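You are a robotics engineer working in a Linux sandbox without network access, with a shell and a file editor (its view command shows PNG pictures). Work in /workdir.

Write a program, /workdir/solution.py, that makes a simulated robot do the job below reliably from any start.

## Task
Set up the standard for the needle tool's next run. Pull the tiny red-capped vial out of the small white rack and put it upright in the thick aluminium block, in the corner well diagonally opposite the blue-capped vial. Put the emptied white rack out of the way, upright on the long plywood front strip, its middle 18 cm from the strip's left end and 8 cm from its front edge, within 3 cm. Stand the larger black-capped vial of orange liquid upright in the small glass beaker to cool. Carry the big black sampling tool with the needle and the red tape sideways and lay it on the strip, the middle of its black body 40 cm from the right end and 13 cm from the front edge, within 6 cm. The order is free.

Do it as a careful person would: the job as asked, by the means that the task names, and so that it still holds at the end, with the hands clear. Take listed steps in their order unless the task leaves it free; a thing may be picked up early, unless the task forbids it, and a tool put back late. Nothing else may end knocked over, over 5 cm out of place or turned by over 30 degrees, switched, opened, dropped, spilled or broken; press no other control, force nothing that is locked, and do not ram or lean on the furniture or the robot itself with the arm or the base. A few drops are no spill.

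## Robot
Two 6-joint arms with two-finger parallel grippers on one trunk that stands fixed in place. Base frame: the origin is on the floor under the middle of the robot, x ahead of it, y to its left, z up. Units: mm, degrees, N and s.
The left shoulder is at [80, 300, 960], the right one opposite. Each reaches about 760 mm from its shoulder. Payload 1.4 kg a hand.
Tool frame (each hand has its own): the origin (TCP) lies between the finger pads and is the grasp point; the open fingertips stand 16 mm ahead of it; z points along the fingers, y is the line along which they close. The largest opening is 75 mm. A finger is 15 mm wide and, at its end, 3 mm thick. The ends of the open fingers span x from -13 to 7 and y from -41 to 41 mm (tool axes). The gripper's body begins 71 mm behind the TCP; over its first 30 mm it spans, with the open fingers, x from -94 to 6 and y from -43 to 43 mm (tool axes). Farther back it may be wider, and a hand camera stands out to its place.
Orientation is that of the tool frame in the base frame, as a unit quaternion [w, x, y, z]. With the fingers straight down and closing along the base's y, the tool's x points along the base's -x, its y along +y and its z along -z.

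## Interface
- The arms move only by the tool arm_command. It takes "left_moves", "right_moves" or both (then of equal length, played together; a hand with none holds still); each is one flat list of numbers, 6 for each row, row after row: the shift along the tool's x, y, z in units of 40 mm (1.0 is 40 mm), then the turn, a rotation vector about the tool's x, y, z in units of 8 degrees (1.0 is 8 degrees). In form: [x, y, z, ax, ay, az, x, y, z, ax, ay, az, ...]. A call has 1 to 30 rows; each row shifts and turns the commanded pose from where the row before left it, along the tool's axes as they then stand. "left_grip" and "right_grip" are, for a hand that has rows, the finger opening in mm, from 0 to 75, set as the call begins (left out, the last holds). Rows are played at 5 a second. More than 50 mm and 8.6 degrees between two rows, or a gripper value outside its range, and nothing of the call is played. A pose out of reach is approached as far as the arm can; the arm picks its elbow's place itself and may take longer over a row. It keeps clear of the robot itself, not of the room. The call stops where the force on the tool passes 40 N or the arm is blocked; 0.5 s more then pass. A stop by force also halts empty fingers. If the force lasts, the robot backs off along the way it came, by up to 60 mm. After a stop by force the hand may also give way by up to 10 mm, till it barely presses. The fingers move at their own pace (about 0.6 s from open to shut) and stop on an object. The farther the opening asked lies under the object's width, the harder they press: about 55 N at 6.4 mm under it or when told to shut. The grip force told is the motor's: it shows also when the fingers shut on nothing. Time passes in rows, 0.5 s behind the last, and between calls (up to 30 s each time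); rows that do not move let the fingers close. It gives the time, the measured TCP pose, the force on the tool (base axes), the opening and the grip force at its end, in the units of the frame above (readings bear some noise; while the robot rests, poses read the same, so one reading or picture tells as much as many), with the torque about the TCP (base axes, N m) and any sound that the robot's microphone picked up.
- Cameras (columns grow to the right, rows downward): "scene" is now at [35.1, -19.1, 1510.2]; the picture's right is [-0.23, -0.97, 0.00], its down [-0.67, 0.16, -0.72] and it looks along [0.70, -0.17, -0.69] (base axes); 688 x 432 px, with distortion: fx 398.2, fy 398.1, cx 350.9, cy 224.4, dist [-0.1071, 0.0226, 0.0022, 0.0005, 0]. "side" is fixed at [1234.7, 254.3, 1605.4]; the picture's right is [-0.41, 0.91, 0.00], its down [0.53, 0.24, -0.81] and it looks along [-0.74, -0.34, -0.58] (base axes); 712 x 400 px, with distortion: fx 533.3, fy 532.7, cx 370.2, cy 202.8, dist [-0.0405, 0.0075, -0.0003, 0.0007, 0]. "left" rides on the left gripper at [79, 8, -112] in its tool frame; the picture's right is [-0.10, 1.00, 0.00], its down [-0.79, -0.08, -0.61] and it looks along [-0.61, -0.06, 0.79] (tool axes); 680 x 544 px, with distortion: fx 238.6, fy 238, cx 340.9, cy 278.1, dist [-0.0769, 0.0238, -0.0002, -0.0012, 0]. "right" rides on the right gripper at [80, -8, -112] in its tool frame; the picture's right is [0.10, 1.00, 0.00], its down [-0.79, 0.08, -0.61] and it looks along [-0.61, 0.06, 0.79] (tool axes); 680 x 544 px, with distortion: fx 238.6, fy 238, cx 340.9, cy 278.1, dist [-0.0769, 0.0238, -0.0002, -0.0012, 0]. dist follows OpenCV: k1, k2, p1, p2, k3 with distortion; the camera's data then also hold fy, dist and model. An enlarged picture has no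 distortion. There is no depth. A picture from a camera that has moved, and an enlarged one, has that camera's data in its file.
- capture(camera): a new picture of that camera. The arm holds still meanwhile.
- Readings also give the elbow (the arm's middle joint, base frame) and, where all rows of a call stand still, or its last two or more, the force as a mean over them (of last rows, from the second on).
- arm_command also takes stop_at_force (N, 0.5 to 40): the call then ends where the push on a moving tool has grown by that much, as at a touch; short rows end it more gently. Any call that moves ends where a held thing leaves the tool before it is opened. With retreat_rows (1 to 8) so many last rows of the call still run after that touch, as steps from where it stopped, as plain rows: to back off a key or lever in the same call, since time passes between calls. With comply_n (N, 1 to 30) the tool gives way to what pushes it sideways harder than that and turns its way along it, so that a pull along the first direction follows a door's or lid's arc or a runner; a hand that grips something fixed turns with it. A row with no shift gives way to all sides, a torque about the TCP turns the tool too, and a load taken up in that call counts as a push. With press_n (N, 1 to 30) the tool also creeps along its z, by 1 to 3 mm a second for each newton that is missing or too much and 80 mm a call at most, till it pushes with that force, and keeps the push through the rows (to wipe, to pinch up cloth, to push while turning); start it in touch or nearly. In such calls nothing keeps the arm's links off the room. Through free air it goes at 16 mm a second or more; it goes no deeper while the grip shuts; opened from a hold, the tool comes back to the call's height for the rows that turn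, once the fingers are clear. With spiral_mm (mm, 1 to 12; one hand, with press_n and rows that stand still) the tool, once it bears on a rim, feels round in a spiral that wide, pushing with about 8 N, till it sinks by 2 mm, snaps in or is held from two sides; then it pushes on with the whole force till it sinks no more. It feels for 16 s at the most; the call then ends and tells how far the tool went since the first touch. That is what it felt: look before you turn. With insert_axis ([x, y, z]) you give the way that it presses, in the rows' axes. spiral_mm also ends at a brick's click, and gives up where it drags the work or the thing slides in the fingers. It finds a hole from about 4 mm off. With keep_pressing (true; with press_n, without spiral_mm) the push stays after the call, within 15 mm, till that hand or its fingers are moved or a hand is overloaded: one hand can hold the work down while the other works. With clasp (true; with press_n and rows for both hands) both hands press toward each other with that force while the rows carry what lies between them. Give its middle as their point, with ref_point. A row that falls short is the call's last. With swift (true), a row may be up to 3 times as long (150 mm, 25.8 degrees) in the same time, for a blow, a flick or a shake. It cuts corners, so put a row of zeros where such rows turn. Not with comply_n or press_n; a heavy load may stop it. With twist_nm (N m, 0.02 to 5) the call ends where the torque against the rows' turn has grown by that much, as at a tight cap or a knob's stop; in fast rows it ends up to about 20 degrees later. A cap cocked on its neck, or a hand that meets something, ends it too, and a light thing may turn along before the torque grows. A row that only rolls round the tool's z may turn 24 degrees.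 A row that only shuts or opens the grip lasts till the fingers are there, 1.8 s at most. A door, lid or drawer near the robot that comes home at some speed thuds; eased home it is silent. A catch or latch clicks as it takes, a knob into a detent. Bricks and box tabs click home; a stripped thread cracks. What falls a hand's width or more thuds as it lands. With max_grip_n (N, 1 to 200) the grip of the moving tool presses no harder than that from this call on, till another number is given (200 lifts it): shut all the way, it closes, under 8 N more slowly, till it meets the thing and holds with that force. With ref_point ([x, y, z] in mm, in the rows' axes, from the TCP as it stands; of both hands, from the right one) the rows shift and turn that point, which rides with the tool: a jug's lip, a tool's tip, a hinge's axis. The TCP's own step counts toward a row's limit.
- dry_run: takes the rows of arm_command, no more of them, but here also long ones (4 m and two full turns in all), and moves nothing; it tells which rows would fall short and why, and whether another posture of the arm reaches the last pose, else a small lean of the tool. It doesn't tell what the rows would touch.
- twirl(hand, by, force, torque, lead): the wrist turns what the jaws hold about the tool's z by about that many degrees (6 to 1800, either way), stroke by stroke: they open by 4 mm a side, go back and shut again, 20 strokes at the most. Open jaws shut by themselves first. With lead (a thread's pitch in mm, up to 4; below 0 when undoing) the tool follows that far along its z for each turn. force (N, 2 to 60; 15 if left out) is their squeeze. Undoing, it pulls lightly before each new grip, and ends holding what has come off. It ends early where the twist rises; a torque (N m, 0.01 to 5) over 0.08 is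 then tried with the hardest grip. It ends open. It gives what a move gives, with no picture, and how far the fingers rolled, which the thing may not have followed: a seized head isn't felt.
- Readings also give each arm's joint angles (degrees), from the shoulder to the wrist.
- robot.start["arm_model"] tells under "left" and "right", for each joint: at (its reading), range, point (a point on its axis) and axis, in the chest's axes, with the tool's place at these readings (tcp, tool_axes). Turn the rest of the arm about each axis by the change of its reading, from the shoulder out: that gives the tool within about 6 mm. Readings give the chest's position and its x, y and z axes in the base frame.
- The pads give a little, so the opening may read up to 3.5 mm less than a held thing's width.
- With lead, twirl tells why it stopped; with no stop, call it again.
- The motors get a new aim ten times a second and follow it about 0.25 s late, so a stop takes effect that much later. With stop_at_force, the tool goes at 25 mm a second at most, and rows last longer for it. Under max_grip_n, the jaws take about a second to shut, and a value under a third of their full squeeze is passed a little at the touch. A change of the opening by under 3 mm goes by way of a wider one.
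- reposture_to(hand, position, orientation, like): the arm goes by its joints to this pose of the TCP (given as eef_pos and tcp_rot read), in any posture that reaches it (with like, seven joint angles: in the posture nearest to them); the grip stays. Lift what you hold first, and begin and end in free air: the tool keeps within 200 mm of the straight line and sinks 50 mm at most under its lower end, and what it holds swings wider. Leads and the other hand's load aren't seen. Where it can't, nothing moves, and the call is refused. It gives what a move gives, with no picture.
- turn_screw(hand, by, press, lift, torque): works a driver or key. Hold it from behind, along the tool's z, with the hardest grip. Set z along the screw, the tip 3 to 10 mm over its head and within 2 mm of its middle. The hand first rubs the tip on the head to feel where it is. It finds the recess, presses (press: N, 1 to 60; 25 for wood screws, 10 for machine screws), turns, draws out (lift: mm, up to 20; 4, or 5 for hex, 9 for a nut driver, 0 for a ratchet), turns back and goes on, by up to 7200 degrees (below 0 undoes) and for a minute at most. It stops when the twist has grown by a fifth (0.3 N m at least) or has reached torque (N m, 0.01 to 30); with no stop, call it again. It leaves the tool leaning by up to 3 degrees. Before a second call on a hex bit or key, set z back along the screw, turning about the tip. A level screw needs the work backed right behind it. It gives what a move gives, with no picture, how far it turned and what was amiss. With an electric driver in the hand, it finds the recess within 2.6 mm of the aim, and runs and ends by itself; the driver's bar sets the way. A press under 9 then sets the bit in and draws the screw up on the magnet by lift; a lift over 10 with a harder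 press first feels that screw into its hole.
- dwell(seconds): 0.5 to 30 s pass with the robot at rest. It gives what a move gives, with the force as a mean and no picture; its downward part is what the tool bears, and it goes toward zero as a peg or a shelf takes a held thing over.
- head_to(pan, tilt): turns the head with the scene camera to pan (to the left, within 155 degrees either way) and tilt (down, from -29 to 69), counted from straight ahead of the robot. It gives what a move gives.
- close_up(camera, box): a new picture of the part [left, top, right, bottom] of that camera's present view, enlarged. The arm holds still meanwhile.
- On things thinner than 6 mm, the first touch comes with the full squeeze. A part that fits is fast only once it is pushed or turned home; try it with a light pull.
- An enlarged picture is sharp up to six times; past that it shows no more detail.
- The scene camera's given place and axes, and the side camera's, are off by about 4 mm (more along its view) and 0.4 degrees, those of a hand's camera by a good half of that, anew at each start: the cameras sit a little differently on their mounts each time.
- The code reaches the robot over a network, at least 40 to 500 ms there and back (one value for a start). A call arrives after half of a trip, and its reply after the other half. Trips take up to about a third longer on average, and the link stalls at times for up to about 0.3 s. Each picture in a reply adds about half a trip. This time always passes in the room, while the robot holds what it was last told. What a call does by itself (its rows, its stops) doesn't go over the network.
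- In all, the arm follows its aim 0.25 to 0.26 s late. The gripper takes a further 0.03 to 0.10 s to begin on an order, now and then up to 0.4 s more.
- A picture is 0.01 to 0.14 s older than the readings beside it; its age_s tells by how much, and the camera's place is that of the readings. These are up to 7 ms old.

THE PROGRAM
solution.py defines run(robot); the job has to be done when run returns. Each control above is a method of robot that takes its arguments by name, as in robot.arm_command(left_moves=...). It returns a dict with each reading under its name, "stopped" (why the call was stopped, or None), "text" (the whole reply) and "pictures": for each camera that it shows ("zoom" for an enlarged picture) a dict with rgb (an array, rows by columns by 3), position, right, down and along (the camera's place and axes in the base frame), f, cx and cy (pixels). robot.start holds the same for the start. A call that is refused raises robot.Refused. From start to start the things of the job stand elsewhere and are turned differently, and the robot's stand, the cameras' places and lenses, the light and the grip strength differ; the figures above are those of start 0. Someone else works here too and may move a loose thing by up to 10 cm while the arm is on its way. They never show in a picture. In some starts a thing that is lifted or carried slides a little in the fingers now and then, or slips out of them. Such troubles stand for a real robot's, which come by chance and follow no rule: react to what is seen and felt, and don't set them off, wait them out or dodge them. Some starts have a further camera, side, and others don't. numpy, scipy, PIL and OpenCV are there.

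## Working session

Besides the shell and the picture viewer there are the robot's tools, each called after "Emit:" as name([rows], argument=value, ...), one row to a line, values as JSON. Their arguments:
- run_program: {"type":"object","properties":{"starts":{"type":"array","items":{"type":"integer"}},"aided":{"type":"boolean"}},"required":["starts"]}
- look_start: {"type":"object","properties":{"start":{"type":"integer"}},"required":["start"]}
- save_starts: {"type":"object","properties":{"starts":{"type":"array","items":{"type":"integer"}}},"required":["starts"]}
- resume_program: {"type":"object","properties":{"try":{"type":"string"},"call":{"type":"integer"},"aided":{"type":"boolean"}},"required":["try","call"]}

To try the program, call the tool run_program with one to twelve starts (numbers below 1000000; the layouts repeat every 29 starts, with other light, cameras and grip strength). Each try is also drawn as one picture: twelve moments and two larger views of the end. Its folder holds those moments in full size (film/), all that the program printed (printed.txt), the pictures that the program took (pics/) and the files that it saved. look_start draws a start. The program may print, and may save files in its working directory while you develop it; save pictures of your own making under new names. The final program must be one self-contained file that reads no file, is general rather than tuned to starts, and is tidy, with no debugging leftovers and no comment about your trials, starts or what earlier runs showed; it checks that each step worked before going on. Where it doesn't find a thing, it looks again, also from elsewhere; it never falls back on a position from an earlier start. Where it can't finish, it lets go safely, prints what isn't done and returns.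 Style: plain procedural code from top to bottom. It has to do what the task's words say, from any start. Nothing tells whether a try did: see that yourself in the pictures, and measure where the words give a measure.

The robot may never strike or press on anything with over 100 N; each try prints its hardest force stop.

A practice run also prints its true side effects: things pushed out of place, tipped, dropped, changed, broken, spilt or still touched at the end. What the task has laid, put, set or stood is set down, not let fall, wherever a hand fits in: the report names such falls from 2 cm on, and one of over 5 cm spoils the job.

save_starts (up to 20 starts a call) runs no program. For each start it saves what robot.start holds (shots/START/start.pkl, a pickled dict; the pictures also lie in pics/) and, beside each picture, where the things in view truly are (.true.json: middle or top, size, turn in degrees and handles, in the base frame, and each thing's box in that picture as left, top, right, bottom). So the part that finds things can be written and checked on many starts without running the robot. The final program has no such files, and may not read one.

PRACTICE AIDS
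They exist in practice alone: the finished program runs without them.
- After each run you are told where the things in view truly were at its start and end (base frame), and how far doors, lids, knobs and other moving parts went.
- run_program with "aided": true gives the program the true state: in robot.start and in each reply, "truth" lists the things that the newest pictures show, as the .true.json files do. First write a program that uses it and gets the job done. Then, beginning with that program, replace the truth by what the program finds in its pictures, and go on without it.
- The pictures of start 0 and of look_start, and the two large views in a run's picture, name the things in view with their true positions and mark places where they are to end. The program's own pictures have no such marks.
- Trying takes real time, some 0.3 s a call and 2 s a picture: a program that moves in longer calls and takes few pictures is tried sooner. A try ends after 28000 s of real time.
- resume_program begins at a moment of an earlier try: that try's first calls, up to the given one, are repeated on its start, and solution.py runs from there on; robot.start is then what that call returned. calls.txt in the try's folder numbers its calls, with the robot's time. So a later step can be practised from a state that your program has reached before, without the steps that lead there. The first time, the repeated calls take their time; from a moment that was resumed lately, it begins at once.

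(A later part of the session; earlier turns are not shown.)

Emit:
run_program(starts=[0], aided=true)

```text
start 0: the program ran to its end; ended at 5 s after 10 calls; force stops 0; side effects: none; picture: runs/003_start0/film.png
truly, at the start (base frame, mm): red-capped standard vial middle [568.0, 242.0, 926.0], turned -90.0 degrees; front right well of the vial block top [623.0, 45.0, 926.0], turned -90.0 degrees; reaction vial middle [530.0, 170.0, 942.0], turned -90.0 degrees; small beaker middle [529.0, 107.0, 944.0], turned -44.0 degrees; white vial rack middle [604.0, 224.0, 915.0], turned -90.0 degrees; plywood front strip top [621.0, -135.0, 907.0], turned -90.0 degrees; needle sampling tool middle [659.0, -202.0, 948.0], turned 8.0 degrees; vial cap middle [568.0, 242.0, 942.0], turned -90.0 degrees; reaction vial cap middle [530.0, 170.0, 975.0], turned -90.0 degrees; syringe plunger middle [600.0, -159.0, 931.0], slid to 0.0 (shut 0.0, open 30.0); solvent vial middle [635.0, -148.0, 961.0], turned 8.0 degrees; solvent vial cap middle [634.0, -142.0, 961.0], turned 8.0 degrees; sample vial middle [677.0, 135.0, 942.0], turned -90.0 degrees; aluminum vial block middle [650.0, 90.0, 927.0], turned -90.0 degrees; vial cap middle [677.0, 135.0, 958.0], turned -90.0 degrees; solvent vial middle [687.0, -141.0, 961.0], turned 8.0 degrees
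truly, at the end (base frame, mm): red-capped standard vial middle [568.0, 242.0, 926.0], turned -90.0 degrees; front right well of the vial block top [623.0, 45.0, 926.0], turned -90.0 degrees; reaction vial middle [530.0, 170.0, 942.0], turned -90.0 degrees; small beaker middle [529.0, 107.0, 944.0], turned -44.0 degrees; white vial rack middle [604.0, 224.0, 915.0], turned -90.0 degrees; plywood front strip top [621.0, -135.0, 907.0], turned -90.0 degrees; needle sampling tool middle [659.0, -202.0, 948.0], turned 8.0 degrees; reaction vial cap middle [530.0, 170.0, 975.0], turned -90.0 degrees; vial cap middle [568.0, 242.0, 942.0], turned -90.0 degrees; syringe plunger middle [600.0, -159.0, 931.0], slid to 0.0 (shut 0.0, open 30.0); solvent vial middle [635.0, -148.0, 961.0], turned 8.0 degrees; solvent vial cap middle [634.0, -142.0, 961.0], turned 8.0 degrees; vial cap middle [677.0, 135.0, 958.0], turned -90.0 degrees; sample vial middle [677.0, 135.0, 942.0], turned -90.0 degrees; solvent vial middle [687.0, -141.0, 961.0], turned 8.0 degrees; aluminum vial block middle [650.0, 90.0, 927.0], turned -90.0 degrees
truly, parts that move: syringe plunger slides from 0 (shut) to 30 (open) mm: 0 at the start, 0 to 0 on the way, 0 at the end
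rees; no clear posture reaches the last pose from here)', 'left hand would fall short': 'row 1 (row 1: joint 4 at its end (1 is at the shoulder); short by 316.0 mm and 0.0 degrees; no clear posture reaches the last pose from here)', 'truth': [{'name': 'red-capped standard vial', 'centre': [568.0, 242.0, 926.0], 'size': [12.0, 12.0, 32.0], 'yaw': -90.0, 'tilt': 0, 'foot_top_z': [910.0, 942.0]}, {'name': 'front right well of the vial block', 'top': [623.0, 45.0, 926.0], 'size': [13.0, 13.0], 'yaw': -90.0}, {'name': 'reaction vial', 'centre': [530.0, 170.0, 942.0], 'size': [21.0, 21.0, 70.0], 'yaw': -90.0, 'tilt': 0, 'foot_top_z': [907.0, 977.0]}, {'name': 'small beaker', 'centre': [529.0, 107.0, 944.0], 'size': [57.0, 56.0, 73.0], 'yaw': -44.0, 'tilt': 0, 'foot_top_z': [907.0, 980.0]}, {'name': 'white vial rack', 'centre': [604.0, 224.0, 915.0], 'size': [62.0, 98.0, 16.0], 'yaw': -90.0, 'tilt': 0, 'foot_top_z': [907.0, 923.0]}, {'name': 'plywood front strip', 'top': [621.0, -135.0, 907.0], 'size': [1240.0, 252.0], 'yaw': -90.0}, {'name': 'needle sampling tool', 'centre': [659.0, -202.0, 948.0], 'size': [236.0, 390.0, 83.0], 'yaw': 8.0, 'tilt': 0, 'foot_top_z': [907.0, 990.0]}, {'name': 'reaction vial cap', 'centre': [530.0, 170.0, 975.0], 'size': [21.0, 21.0, 11.0], 'yaw': -90.0, 'tilt': 0, 'foot_top_z': [969.0, 980.0]}, {'name': 'vial cap', 'centre': [568.0, 242.0, 942.0], 'size': [13.0, 12.0, 6.0], 'yaw': -90.0, 'tilt': 0, 'foot_top_z': [939.0, 945.0]}, {'name': 'syringe plunger', 'centre': [600.0, -159.0, 931.0], 'moves': 'slides', 'axis': [0.15, -0.99, 0.0], 'now': 0.0, 'shut_open': [0.0, 30.0]}, {'name': 'solvent vial', 'centre': [635.0, -148.0, 961.0], 'size': [28.0, 28.0, 94.0], 'yaw': 8.0, 'tilt': 90, 'foot_top_z': [946.0, 976.0]}, {'name': 'solvent vial cap', 'centre':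 [634.0, -142.0, 961.0], 'size': [27.0, 27.0, 89.0], 'yaw': 8.0, 'tilt': 90, 'foot_top_z': [946.0, 975.0]}, {'name': 'vial cap', 'centre': [677.0, 135.0, 958.0], 'size': [13.0, 12.0, 6.0], 'yaw': -90.0, 'tilt': 0, 'foot_top_z': [955.0, 962.0]}, {'name': 'sample vial', 'centre': [677.0, 135.0, 942.0], 'size': [12.0, 12.0, 32.0], 'yaw': -90.0, 'tilt': 0, 'foot_top_z': [926.0, 958.0]}, {'name': 'solvent vial', 'centre': [687.0, -141.0, 961.0], 'size': [28.0, 28.0, 94.0], 'yaw': 8.0, 'tilt': 90, 'foot_top_z': [946.0, 976.0]}, {'name': 'aluminum vial block', 'centre': [650.0, 90.0, 927.0], 'size': [128.0, 86.0, 40.0], 'yaw': -90.0, 'tilt': 0, 'foot_top_z': [907.0, 947.0]}], 'pictures': {}}
```

```bash
cd /workdir/runs/003_start0; ls -R . | head -60; cat calls.txt; cut -c1-600 printed.txt | grep -v '^left_\|^right_\|^chest' | head -60
```

```text
.:
calls.txt
film
film.png
pics
printed.txt
solution.py

./film:
00_0s.png
01_0s.png
02_0s.png
03_5s.png
04_5s.png
05_5s.png
06_5s.png
07_5s.png
08_5s.png
09_5s.png
10_5s.png
11_5s.png

./pics:
000_left.json
000_left.png
000_right.json
000_right.png
000_scene.json
000_scene.png
000_side.json
000_side.png
001_zoom.json
001_zoom.png
002_zoom.json
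002_zoom.png
003_zoom.json
003_zoom.png
004_zoom.json
004_zoom.png
005_zoom.json
005_zoom.png
006_zoom.json
006_zoom.png
007_zoom.json
007_zoom.png
1 0.2 s close_up
2 0.5 s close_up
3 0.7 s close_up
4 1.0 s close_up
5 1.3 s close_up
6 1.6 s close_up
7 1.9 s close_up
8 3.5 s head_to
9 4.8 s arm_command
10 5.0 s dry_run
3.90 times; it has an f, cx and cy of its own
{'position': array([  35.1,  -19.1, 1510.2]), 'right': array([-0.2293, -0.9734,  0.    ]), 'down': array([-0.6712,  0.1581, -0.7242]), 'along': array([ 0.7049, -0.166 , -0.6896]), 'f': 1551.1, 'cx': 280.1, 'cy': 293.6, 'age_s': 0.031, 'rgb': (433, 688, 3)} ['zoom'] ['stopped', 'text', '3.90 times; it has an f, cx and cy of its own', 'truth', 'pictures']
3.03 times; it has an f, cx and cy of its own
{'position': array([1234.7,  254.3, 1605.4]), 'right': array([-0.4136,  0.9105,  0.    ]), 'down': array([ 0.528 ,  0.2398, -0.8146]), 'along': array([-0.7417, -0.3369, -0.58  ]), 'f': 1614.3, 'cx': 656.4, 'cy': -6.9, 'age_s': 0.03, 'rgb': (398, 712, 3)} ['zoom'] ['stopped', 'text', '3.03 times; it has an f, cx and cy of its own', 'truth', 'pictures']
5.25 times; it has an f, cx and cy of its own
{'position': array([  35.1,  -19.1, 1510.2]), 'right': array([-0.2293, -0.9734,  0.    ]), 'down': array([-0.6712,  0.1581, -0.7242]), 'along': array([ 0.7049, -0.166 , -0.6896]), 'f': 2088.7, 'cx': 1041.3, 'cy': -71.7, 'age_s': 0.034, 'rgb': (433, 688, 3)} ['zoom'] ['stopped', 'text', '5.25 times; it has an f, cx and cy of its own', 'truth', 'pictures']
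5.64 times; it has an f, cx and cy of its own
{'position': array([1234.7,  254.3, 1605.4]), 'right': array([-0.4136,  0.9105,  0.    ]), 'down': array([ 0.528 ,  0.2398, -0.8146]), 'along': array([-0.7417, -0.3369, -0.58  ]), 'f': 3007.9, 'cx': -135.3, 'cy': -210.3, 'age_s': 0.022, 'rgb': (398, 712, 3)} ['zoom'] ['stopped', 'text', '5.64 times; it has an f, cx and cy of its own', 'truth', 'pictures']
2.32 times; it has an f, cx and cy of its own
{'position': array([1234.7,  254.3, 1605.4]), 'right': array([-0.4136,  0.9105,  0.    ]), 'down': array([ 0.528 ,  0.2398, -0.8146]), 'along': array([-0.7417, -0.3369, -0.58  ]), 'f': 1239.2, 'cx': 538.7, 'cy': 256.8, 'age_s': 0.045, 'rgb': (398, 712, 3)} ['zoom'] ['stopped', 'text', '2.32 times; it has an f, cx and cy of its own', 'truth', 'pictures']
3.24 times; it has an f, cx and cy of its own
{'position': array([  35.1,  -19.1, 1510.2]), 'right': array([-0.2293, -0.9734,  0.    ]), 'down': array([-0.6712,  0.1581, -0.7242]), 'along': array([ 0.7049, -0.166 , -0.6896]), 'f': 1288.8, 'cx': -14.5, 'cy': -1.6, 'age_s': 0.049, 'rgb': (433, 688, 3)} ['zoom'] ['stopped', 'text', '3.24 times; it has an f, cx and cy of its own', 'truth', 'pictures']
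{'position': array([ 317.6,  308. , 1000.9]), 'right': array([0.1083, 0.9941, 0.0073]), 'down': array([ 0.787 , -0.0902,  0.6104]), 'along': array([ 0.6074, -0.0604, -0.7921]), 'f': 790.2, 'cx': 342.4, 'cy': 196.9, 'age_s': 0.049, 'rgb': (545, 680, 3)}
clock: 3.5
head pan, tilt: [20.0, 49.9] []
clock: 4.8
left joints allow a turn about the tool's z of: [120.0, -120.0]
right joints allow a turn about the tool's z of: [120.0, -120.0]
head pan, tilt: [20.0, 49.9] []
{'stopped': None, 'text': 'left hand would fall short: row 1 (row 1: joint 4 at its end (1 is at the shoulder); short by 316.0 mm and 0.0 degrees; no clear posture reaches the last pose from here)', 'left hand would fall short': 'row 1 (row 1: joint 4 at its end (1 is at the shoulder); short by 316.0 mm and 0.0 degrees; no clear posture reaches the last pose from here)', 'truth': [{'name': 'red-capped standard vial', 'centre': [568.0, 242.0, 926.0], 'size': [12.0, 12.0, 32.0], 'yaw': -90.0, 'tilt': 0, 'foot_top_z': [910.0, 942.0]}, {'name': 'front right well of the vial block', 'top': [623.0, 
```

```bash
cd /workdir; cat > mont.py <<'E'
import sys,cv2,numpy as np
# usage: mont.py out cols scale files...
out=sys.argv[1]; cols=int(sys.argv[2]); sc=float(sys.argv[3])
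ims=[cv2.imread(f) for f in sys.argv[4:]]
names=[f.split('/')[-1] for f in sys.argv[4:]]
ims=[cv2.resize(i,None,fx=sc,fy=sc,interpolation=cv2.INTER_CUBIC if sc>1 else cv2.INTER_AREA) for i in ims]
h=max(i.shape[0] for i in ims); w=max(i.shape[1] for i in ims)
rows=(len(ims)+cols-1)//cols
M=np.zeros((rows*h,cols*w,3),np.uint8)
for k,i in enumerate(ims):
    cv2.putText(i,names[k][:22],(3,12),0,0.4,(0,255,255),1)
    M[k//cols*h:k//cols*h+i.shape[0],k%cols*w:k%cols*w+i.shape[1]]=i
cv2.imwrite(out,M)
E
P=runs/003_start0/pics; python3 mont.py /tmp/a.png 2 1.3 $P/001_zoom.png $P/002_zoom.png $P/003_zoom.png $P/004_zoom.png;  python3 mont.py /tmp/b.png 2 1.0 $P/005_zoom.png $P/006_zoom.png $P/007_zoom.png
```

```text
(no output)
```

View /tmp/a.png

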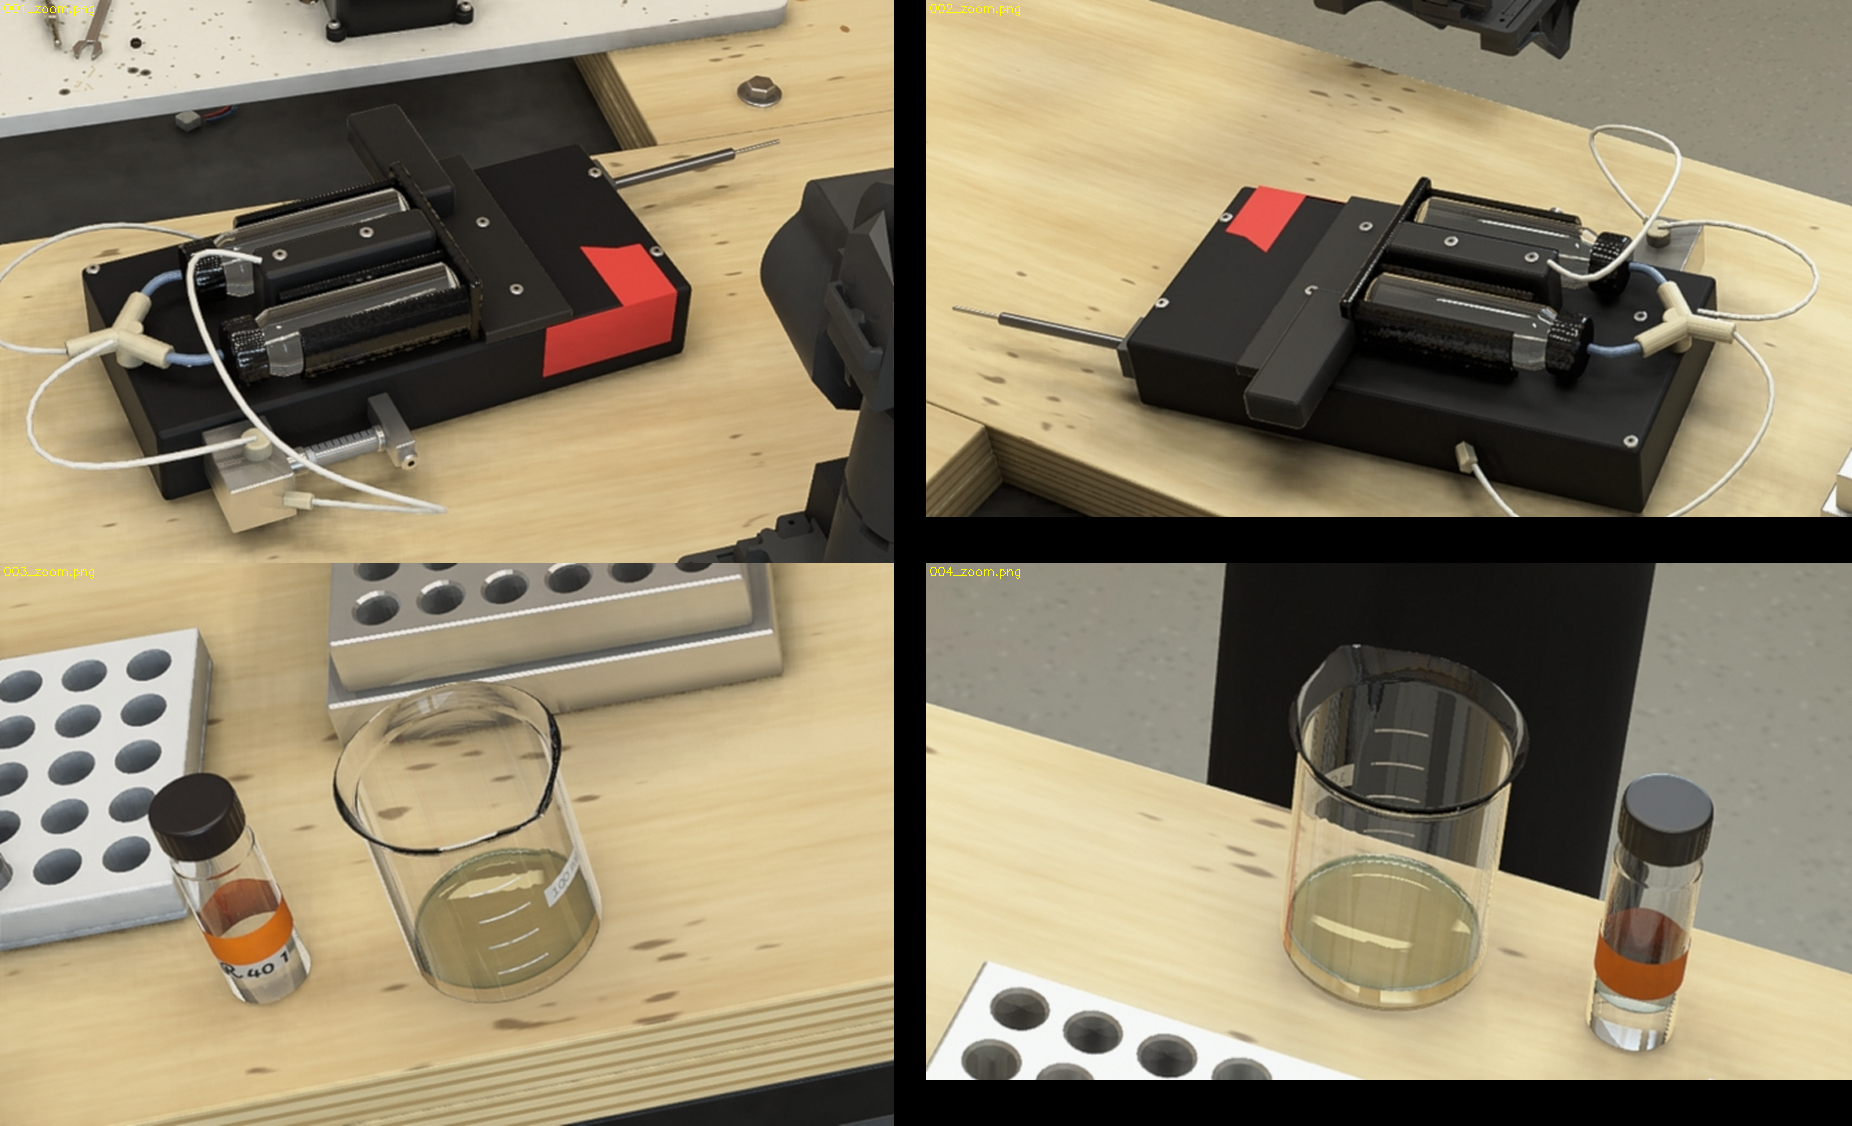

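View /tmp/b.png

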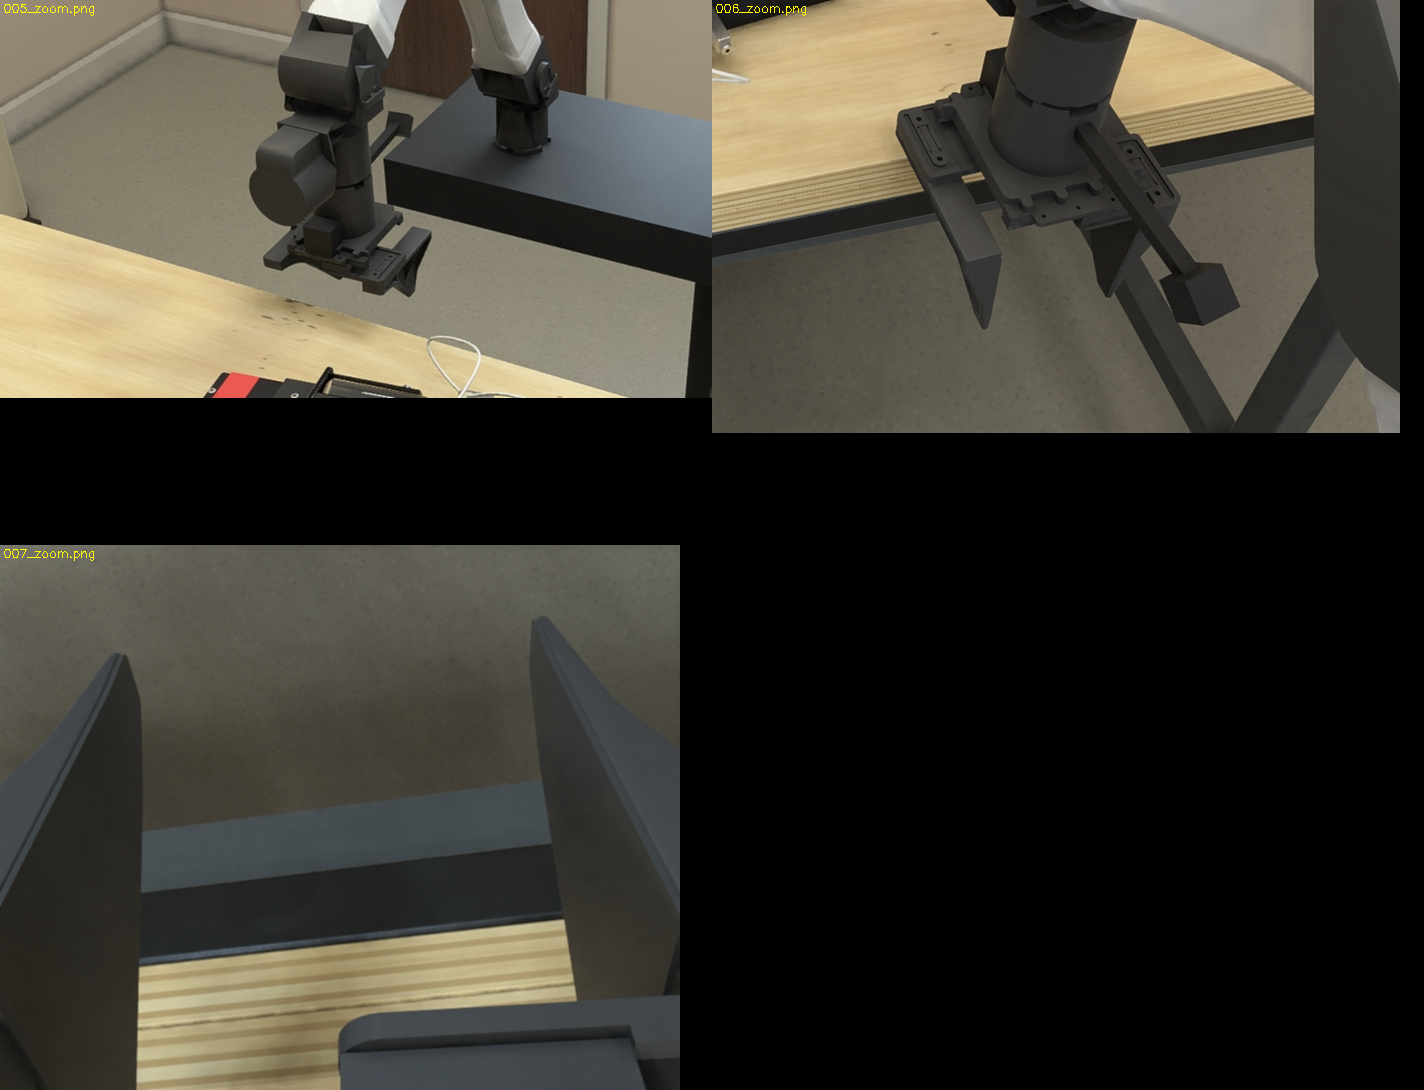

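```bash
cd /workdir; cat > lib.py <<'E'
import json,cv2,numpy as np
np.set_printoptions(precision=1,suppress=True,linewidth=160)
def load(f):
    p=json.load(open(f.replace('.png','')+'.json'))
    p={k:(np.array(v) if isinstance(v,list) else v) for k,v in p.items()}
    p['rgb']=cv2.imread(f.replace('.png','')+'.png')[:,:,::-1].copy()
    return p
def Rc(p): return np.array([p['right'],p['down'],p['along']])
def K(p): return np.array([[p['f'],0,p['cx']],[0,p.get('fy',p['f']),p['cy']],[0,0,1.]])
def proj(p,X):
    X=np.asarray(X,float); d=(X-p['position'])@Rc(p).T
    x=d[...,0]/d[...,2]; y=d[...,1]/d[...,2]
    if 'dist' in p:
        k=p['dist']; r=x*x+y*y; s=1+k[0]*r+k[1]*r*r+k[4]*r**3
        x,y=x*s+2*k[2]*x*y+k[3]*(r+2*x*x), y*s+k[2]*(r+2*y*y)+2*k[3]*x*y
    return np.stack([p['cx']+p['f']*x,p['cy']+p.get('fy',p['f'])*y],-1)
def ray(p,uv):
    uv=np.asarray(uv,float).reshape(-1,1,2)
    n=cv2.undistortPoints(uv,K(p),np.asarray(p.get('dist',np.zeros(5)),float)).reshape(-1,2)
    d=np.c_[n,np.ones(len(n))]@Rc(p); return d/np.linalg.norm(d,axis=1)[:,None]
def onz(p,uv,z):
    d=ray(p,uv); return p['position']+d*((z-p['position'][2])/d[:,2])[:,None]
def tri(obs):
    A=np.zeros((3,3));b=np.zeros(3);L=[]
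    for p,uv in obs:
        d=ray(p,uv)[0];M=np.eye(3)-np.outer(d,d);A+=M;b+=M@p['position'];L.append((M,p['position']))
    X=np.linalg.solve(A,b); return X,max(np.linalg.norm(M@(X-c)) for M,c in L)
def top(p,z,x0,x1,y0,y1,s):
    # image up = +x, left = +y
    xs=np.arange(x1,x0,-1/s);ys=np.arange(y1,y0,-1/s)
    X=np.stack(np.broadcast_arrays(xs[:,None],ys[None,:],z),-1).astype(float)
    uv=proj(p,X).astype(np.float32)
    return cv2.remap(p['rgb'],uv[...,0],uv[...,1],cv2.INTER_LINEAR)
def save(f,rgb): cv2.imwrite(f,np.ascontiguousarray(rgb[:,:,::-1]) if rgb.ndim==3 else rgb)
E
cat > /tmp/t.py <<'E'
import sys; sys.path.insert(0,'/workdir')
from lib import *
a=load('runs/003_start0/pics/001_zoom');b=load('runs/003_start0/pics/002_zoom')
P={'s_far_needle':((595,172),(236,302)),'s_near_needle':((657,251),(301,216)),'s_far_back':((93,269),(705,440)),'plate_far':((483,222),(385,290)),'plate_near':((517,289),(440,226)),'h1':((367,232),(525,241)),'h2':((280,254),(606,257)),'needle tip':((779,141),(27,307)),'needle step':((734,154),(74,318)),'Y':((122,338),(766,320)),'tube end':((261,260),(624,262)),'tape pt':((581,248),(337,252)),'tape pt2':((641,244),(300,231)),'wall far top':((397,164),(416,303)),'wall near top':((478,283),(499,180)),'tab c1':((349,117),(380,404)),'tab c2':((397,105),(321,394)),'knob':((256,438),(733,234))}
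c,s=np.cos(np.radians(8.4)),np.sin(np.radians(8.4))
for k,(u,v) in P.items():
    X,e=tri([(a,np.array(u)/1.3),(b,np.array(v)/1.3)])
    d=X[:2]-[661,-144.5]
    print(k,X,round(e,1),'local',np.array([c*d[0]+s*d[1],-s*d[0]+c*d[1]]))
sc=load('shots/0/pics/000_scene'); sd=load('shots/0/pics/000_side')
im=np.vstack([top(sc,907,400,900,-900,600,1.0),top(sd,907,400,900,-900,600,1.0)]).copy()
for o in (0,500):
  for y in (485,-755): cv2.line(im,(600-y,o),(600-y,o+500),(255,0,0),1)
  for x in (495,747): cv2.line(im,(0,o+900-x),(1500,o+900-x),(255,0,0),1)
save('/tmp/a.png',im)
E
python3 /tmp/t.py
```

```text
s_far_needle [ 722.5 -286.7  944. ] 3.0 local [  40.  -149.7]
s_near_needle [ 662.6 -295.5  944.1] 3.1 local [ -20.5 -149.6]
s_far_back [708.7 -55.2 943.7] 2.3 local [60.2 81.4]
plate_far [ 693.2 -225.5  949.7] 2.6 local [ 20.  -84.8]
plate_near [ 646.7 -227.2  949.7] 2.8 local [-26.3 -79.7]
h1 [ 664.9 -166.5  977.9] 2.5 local [  0.7 -22.3]
h2 [ 659.3 -128.6  978. ] 2.5 local [ 0.7 16. ]
needle tip [ 749.3 -389.6  923.9] 3.3 local [  51.6 -255.4]
needle step [ 745.5 -365.3  923.2] 3.2 local [  51.4 -230.8]
Y [646.5 -58.7 957. ] 3.7 local [-1.8 87.1]
tube end [ 658.2 -120.3  977.3] 2.6 local [ 0.8 24.3]
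tape pt [ 675.  -265.6  942.2] 2.3 local [  -3.8 -121.8]
tape pt2 [ 670.3 -290.8  942.7] 3.2 local [ -12.2 -146.1]
wall far top [ 713.4 -191.6  972.7] 2.3 local [ 45.  -54.2]
wall near top [ 628.9 -203.9  972.4] 3.1 local [-40.5 -54.1]
tab c1 [ 762.  -179.7  963.9] 4.2 local [ 94.8 -49.6]
tab c2 [ 767.3 -204.4  963.5] 3.2 local [ 96.4 -74.8]
knob [ 590.4 -103.3  944.3] 3.1 local [-63.9  51.1]
```

View /tmp/a.png

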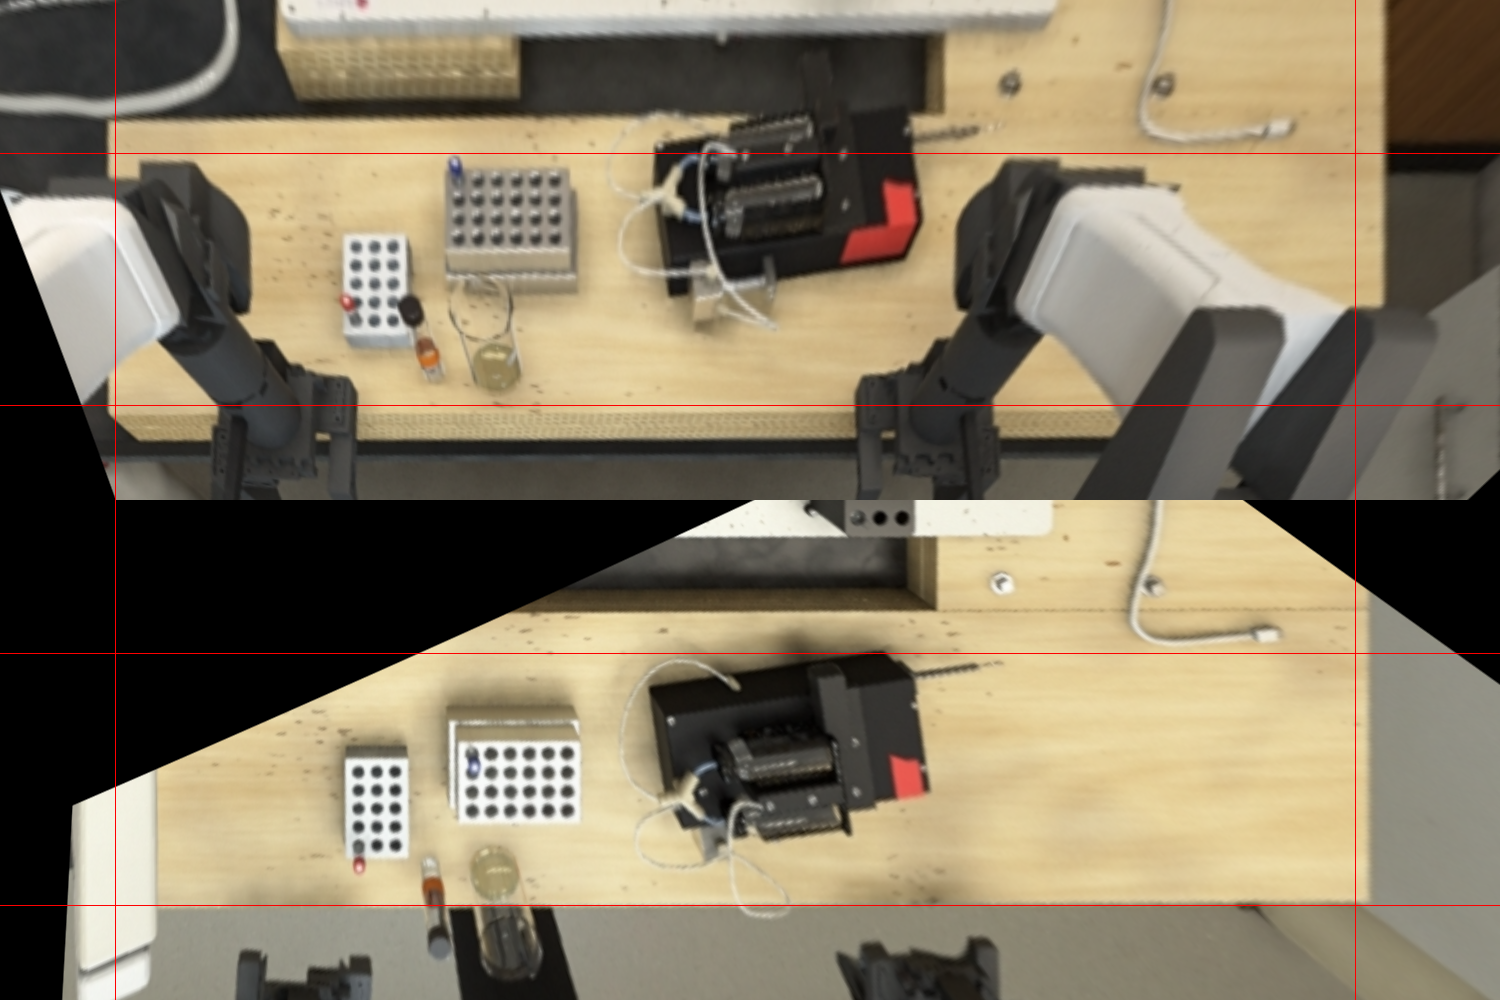

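```bash
cd /workdir; cat > base.py <<'E'
import numpy as np, cv2, pickle
from scipy.spatial.transform import Rotation as Rot
np.set_printoptions(precision=1,suppress=True,linewidth=200)
def qR(q): return Rot.from_quat([q[1],q[2],q[3],q[0]]).as_matrix()
def tool_R(th,ps):
    th,ps=np.radians([th,ps]); z=np.array([np.sin(th)*np.cos(ps),np.sin(th)*np.sin(ps),-np.cos(th)]); y=np.array([-np.sin(ps),np.cos(ps),0])
    return np.c_[np.cross(y,z),y,z]
def rv(R): return np.degrees(Rot.from_matrix(R).as_rotvec())
def Rv(v): return Rot.from_rotvec(np.radians(v)).as_matrix()
def proj(p,X):
    X=np.asarray(X,float); d=(X-p['position'])@np.array([p['right'],p['down'],p['along']]).T
    x=d[...,0]/d[...,2]; y=d[...,1]/d[...,2]
    if 'dist' in p:
        k=p['dist']; r=x*x+y*y; s=1+k[0]*r+k[1]*r*r; x,y=x*s,y*s
    return np.stack([p['cx']+p['f']*x,p['cy']+p.get('fy',p['f'])*y],-1)
class W: pass
def init(robot):
    W.robot=robot; W.r=robot.start; W.cmd={h:(np.array(W.r[h+'_eef_pos']),qR(W.r[h+'_tcp_rot'])) for h in('left','right')}
    W.T={t['name']:t for t in robot.start.get('truth',[])}
def meas(h): return np.array(W.r[h+'_eef_pos']),qR(W.r[h+'_tcp_rot'])
def rows_to(h,p,R,step=30,turn=6,still=0):
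    p0,R0=W.cmd[h]; p=np.array(p,float); w=rv(R0.T@R)
    n=int(max(1,np.ceil(np.linalg.norm(p-p0)/step),np.ceil(np.linalg.norm(w)/turn))); rows=[]
    for i in range(n):
        Ri=R0@Rv(w*i/n); rows+=list(Ri.T@(p-p0)/n/40)+list(w/n/8)
    W.cmd[h]=(p,R)
    return [float(x) for x in rows]+[0.]*6*still
def go(h,p,R=None,step=30,turn=6,still=0,grip=None,say=True,**kw):
    R=W.cmd[h][1] if R is None else R
    rows=rows_to(h,p,R,step,turn,still)
    if grip is not None: kw[h+'_grip']=grip
    for i in range(0,len(rows),180):
        W.r=W.robot.arm_command(**{h+'_moves':rows[i:i+180]},**kw)
        if W.r['stopped']: break
    if say: tell(h)
    return W.r
def tell(h,s=''):
    m,Rm=meas(h); c,Rc=W.cmd[h]
    print(s,'t%.1f'%W.r['clock'],h[0],'at',m,'err',m-c,'rot',rv(Rm@Rc.T),'F',W.r[h+'_wrist_force'],'T',W.r[h+'_wrist_torque'],'op',W.r[h+'_opening'],W.r[h+'_grip_force'],'q',W.r[h+'_joint angles'],W.r['stopped'] or '', W.r.get('sound',''))
def cap(c): return W.robot.capture(camera=c)['pictures'][c]
def zoom(c,p,X,w,h=None):
    u,v=proj(p,X); H,Wd=p['rgb'].shape[:2]; h=h or w*H/Wd
    l=int(np.clip(u-w/2,0,Wd-w)); t=int(np.clip(v-h/2,0,H-h))
    return W.robot.close_up(camera=c,box=[l,t,int(l+w),int(t+h)])['pictures']['zoom']
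E
cat > e1.py <<'E'
def run(robot):
    init(robot); h='left'
    go(h,[380,300,1050]); go(h,[480,260,1060],tool_R(55,-8))
    for i in range(2): go(h,W.cmd[h][0],still=2)
    cap('left')
    go(h,[540,246,990]); cap('left'); sc=cap('scene'); zoom('scene',sc,[520,250,990],170); sd=cap('side'); zoom('side',sd,[480,250,990],200)
    for ax in range(3):
        print('axis',ax)
        for d in [1]*6+[-1]*10+[1]*4:
            p=W.cmd[h][0].copy(); p[ax]+=d*1.5; go(h,p)
    go('right',[380,-300,1050]); go('right',[450,-60,1100],tool_R(90,70)); cap('right')
    go(h,[480,140,1080],tool_R(55,-8)); p=cap('right'); zoom('right',p,[440,140,1110],220)
    go(h,[480,140,1080],grip=10);go(h,[480,140,1080],grip=0,still=3); zoom('right',p,[470,140,1085],114); p=cap('left'); zoom('left',p,[480,140,1080],114)
E
cat base.py e1.py > solution.py
```

```text
(no output)
```

Emit:
run_program(starts=[0])

```text
start 0: the program ran to its end; ended at 77 s after 82 calls; force stops 0; side effects: reaction vial/cap tipped; reaction vial/cap on the floor; reaction vial broken; spilled 4 ml or g; reaction vial/cap was pushed out of place; something was spilt; picture: runs/004_start0/film.png
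truly, at the start (base frame, mm): red-capped standard vial middle [568.0, 242.0, 926.0], turned -90.0 degrees; front right well of the vial block top [623.0, 45.0, 926.0], turned -90.0 degrees; reaction vial middle [530.0, 170.0, 942.0], turned -90.0 degrees; small beaker middle [529.0, 107.0, 944.0], turned -44.0 degrees; white vial rack middle [604.0, 224.0, 915.0], turned -90.0 degrees; plywood front strip top [621.0, -135.0, 907.0], turned -90.0 degrees; needle sampling tool middle [659.0, -202.0, 948.0], turned 8.0 degrees; vial cap middle [568.0, 242.0, 942.0], turned -90.0 degrees; reaction vial cap middle [530.0, 170.0, 975.0], turned -90.0 degrees; syringe plunger middle [600.0, -159.0, 931.0], slid to 0.0 (shut 0.0, open 30.0); solvent vial middle [635.0, -148.0, 961.0], turned 8.0 degrees; solvent vial cap middle [634.0, -142.0, 961.0], turned 8.0 degrees; sample vial middle [677.0, 135.0, 942.0], turned -90.0 degrees; aluminum vial block middle [650.0, 90.0, 927.0], turned -90.0 degrees; vial cap middle [677.0, 135.0, 958.0], turned -90.0 degrees; solvent vial middle [687.0, -141.0, 961.0], turned 8.0 degrees
truly, at the end (base frame, mm): red-capped standard vial middle [568.0, 242.0, 926.0], turned -90.0 degrees; front right well of the vial block top [623.0, 45.0, 926.0], turned -90.0 degrees; reaction vial middle [7061.0, -93.0, -59967.0], turned -22.0 degrees; small beaker middle [529.0, 107.0, 944.0], turned -44.0 degrees; white vial rack middle [604.0, 224.0, 915.0], turned -90.0 degrees; plywood front strip top [621.0, -135.0, 907.0], turned -90.0 degrees; needle sampling tool middle [659.0, -202.0, 948.0], turned 8.0 degrees; vial cap middle [568.0, 242.0, 942.0], turned -90.0 degrees; solvent vial cap middle [634.0, -142.0, 961.0], turned 8.0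 degrees; aluminum vial block middle [650.0, 90.0, 927.0], turned -90.0 degrees; vial cap middle [677.0, 135.0, 958.0], turned -90.0 degrees; syringe plunger middle [600.0, -159.0, 931.0], slid to 0.0 (shut 0.0, open 30.0); sample vial middle [677.0, 135.0, 942.0], turned -90.0 degrees; solvent vial middle [635.0, -148.0, 961.0], turned 8.0 degrees; solvent vial cap middle [686.0, -134.0, 961.0], turned 8.0 degrees; solvent vial middle [687.0, -141.0, 961.0], turned 8.0 degrees
truly, parts that move: syringe plunger slides from 0 (shut) to 30 (open) mm: 0 at the start, 0 to 0 on the way, 0 at the end
 1.4, 88.5, -1.0]  
 t56.9 l at [543.3 245.  960.5] err [  3.3  -1.  -29.5] rot [-0.1 -0.4  0.1] F [2.3, -0.9, 1.8] T [0.0, 0.06, 0.03] op 74.8 0.1 q [6.0, 12.3, 0.0, 111.2, 1.1, 88.5, -1.0]  
 t57.8 l at [543.1 245.4 958.8] err [  3.1  -0.6 -29.7] rot [-0.1 -0.5  0.2] F [0.4, -0.6, 1.0] T [0.04, 0.09, 0.03] op 74.8 0.0 q [6.0, 12.3, 0.0, 111.7, 0.5, 88.5, -1.0]  
 t58.7 l at [543.  244.9 958.2] err [  3.   -1.1 -28.8] rot [-0.2 -0.7  0. ] F [3.3, -1.8, 2.5] T [0.02, 0.02, 0.01] op 74.8 0.1 q [6.1, 12.3, 0.0, 111.9, 0.2, 88.5, -1.0]  
 t59.6 l at [543.3 245.8 957.6] err [  3.3  -0.2 -27.9] rot [-0.2 -0.7  0. ] F [-0.4, 0.2, 1.4] T [0.02, 0.01, 0.01] op 74.8 0.0 q [6.0, 12.4, 0.0, 111.9, 0.1, 88.4, -1.0]  
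 t60.5 l at [543.4 245.4 955.4] err [  3.4  -0.6 -28.6] rot [-0.2 -0.7  0. ] F [0.4, -0.9, 1.8] T [0.02, 0.08, 0.04] op 74.8 0.1 q [6.0, 12.5, 0.0, 112.3, -0.5, 88.4, -1.0]  
 t61.4 l at [543.4 245.6 955.3] err [  3.4  -0.4 -30.2] rot [-0.2 -0.7  0. ] F [-0.4, 0.3, 1.2] T [0.0, 0.02, 0.07] op 74.8 0.1 q [6.0, 12.6, 0.0, 112.2, -0.4, 88.4, -1.0]  
 t62.2 l at [543.4 245.6 955.4] err [  3.4  -0.4 -31.6] rot [-0.2 -0.7  0. ] F [-2.1, -0.1, -1.0] T [0.03, -0.01, 0.08] op 74.8 0.1 q [6.0, 12.6, 0.0, 112.2, -0.4, 88.4, -1.0]  
 t63.1 l at [543.3 245.7 955.3] err [  3.3  -0.3 -33.2] rot [-0.1 -0.5  0.2] F [-2.3, -0.5, -0.4] T [-0.02, -0.04, 0.06] op 74.8 0.0 q [6.0, 12.6, 0.0, 112.2, -0.4, 88.4, -1.0]  
 t64.0 l at [542.1 245.9 954.1] err [  2.1  -0.1 -35.9] rot [-0.  -0.3  0.1] F [-2.5, -0.2, 0.0] T [0.01, -0.06, 0.06] op 74.8 0.0 q [5.9, 12.5, 0.0, 112.2, 0.0, 88.4, -1.0]  
 t65.7 r at [ 382.3 -301.8 1010.5] err [  2.3  -1.8 -39.5] rot [0.  0.8 0.1] F [-2.0, -0.4, -2.8] T [-0.01, -0.03, 0.05] op 74.9 0.0 q [-0.1, 22.7, 0.0, 70.4, 87.7, 90.4, -0.1]  
 t70.2 r at [ 454.4  -62.3 1069.4] err [  4.4  -2.3 -30.6] rot [ 0.1 -0.5 -0.6] F [0.2, 0.6, 2.2] T [-0.06, 0.03, -0.08] op 74.9 0.1 q [13.7, 5.4, 0.0, 124.5, -40.4, 34.3, 0.0]  
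 t72.5 l at [ 482.5  140.5 1039.6] err [  2.5   0.5 -40.4] rot [ 0.1  0.3 -0.4] F [-1.9, 2.8, -4.3] T [-0.03, -0.11, -0.09] op 74.8 0.0 q [24.6, 2.9, 0.0, 102.7, 20.9, 103.3, 9.5]  
 t74.3 l at [ 483.   141.3 1041.3] err [  3.    1.3 -38.7] rot [ 0.1  0.2 -0.1] F [-0.1, 0.2, -2.9] T [-0.03, -0.08, -0.02] op 9.4 0.0 q [24.6, 2.9, 0.0, 102.4, 21.1, 103.5, 9.6]  
 t76.0 l at [ 483.   141.1 1041.5] err [  3.    1.1 -38.5] rot [ 0.1  0.2 -0.1] F [-0.9, 1.5, -2.2] T [-0.07, -0.05, -0.05] op 0.0 40.1 q [24.6, 2.8, 0.0, 102.4, 21.1, 103.5, 9.6]
```

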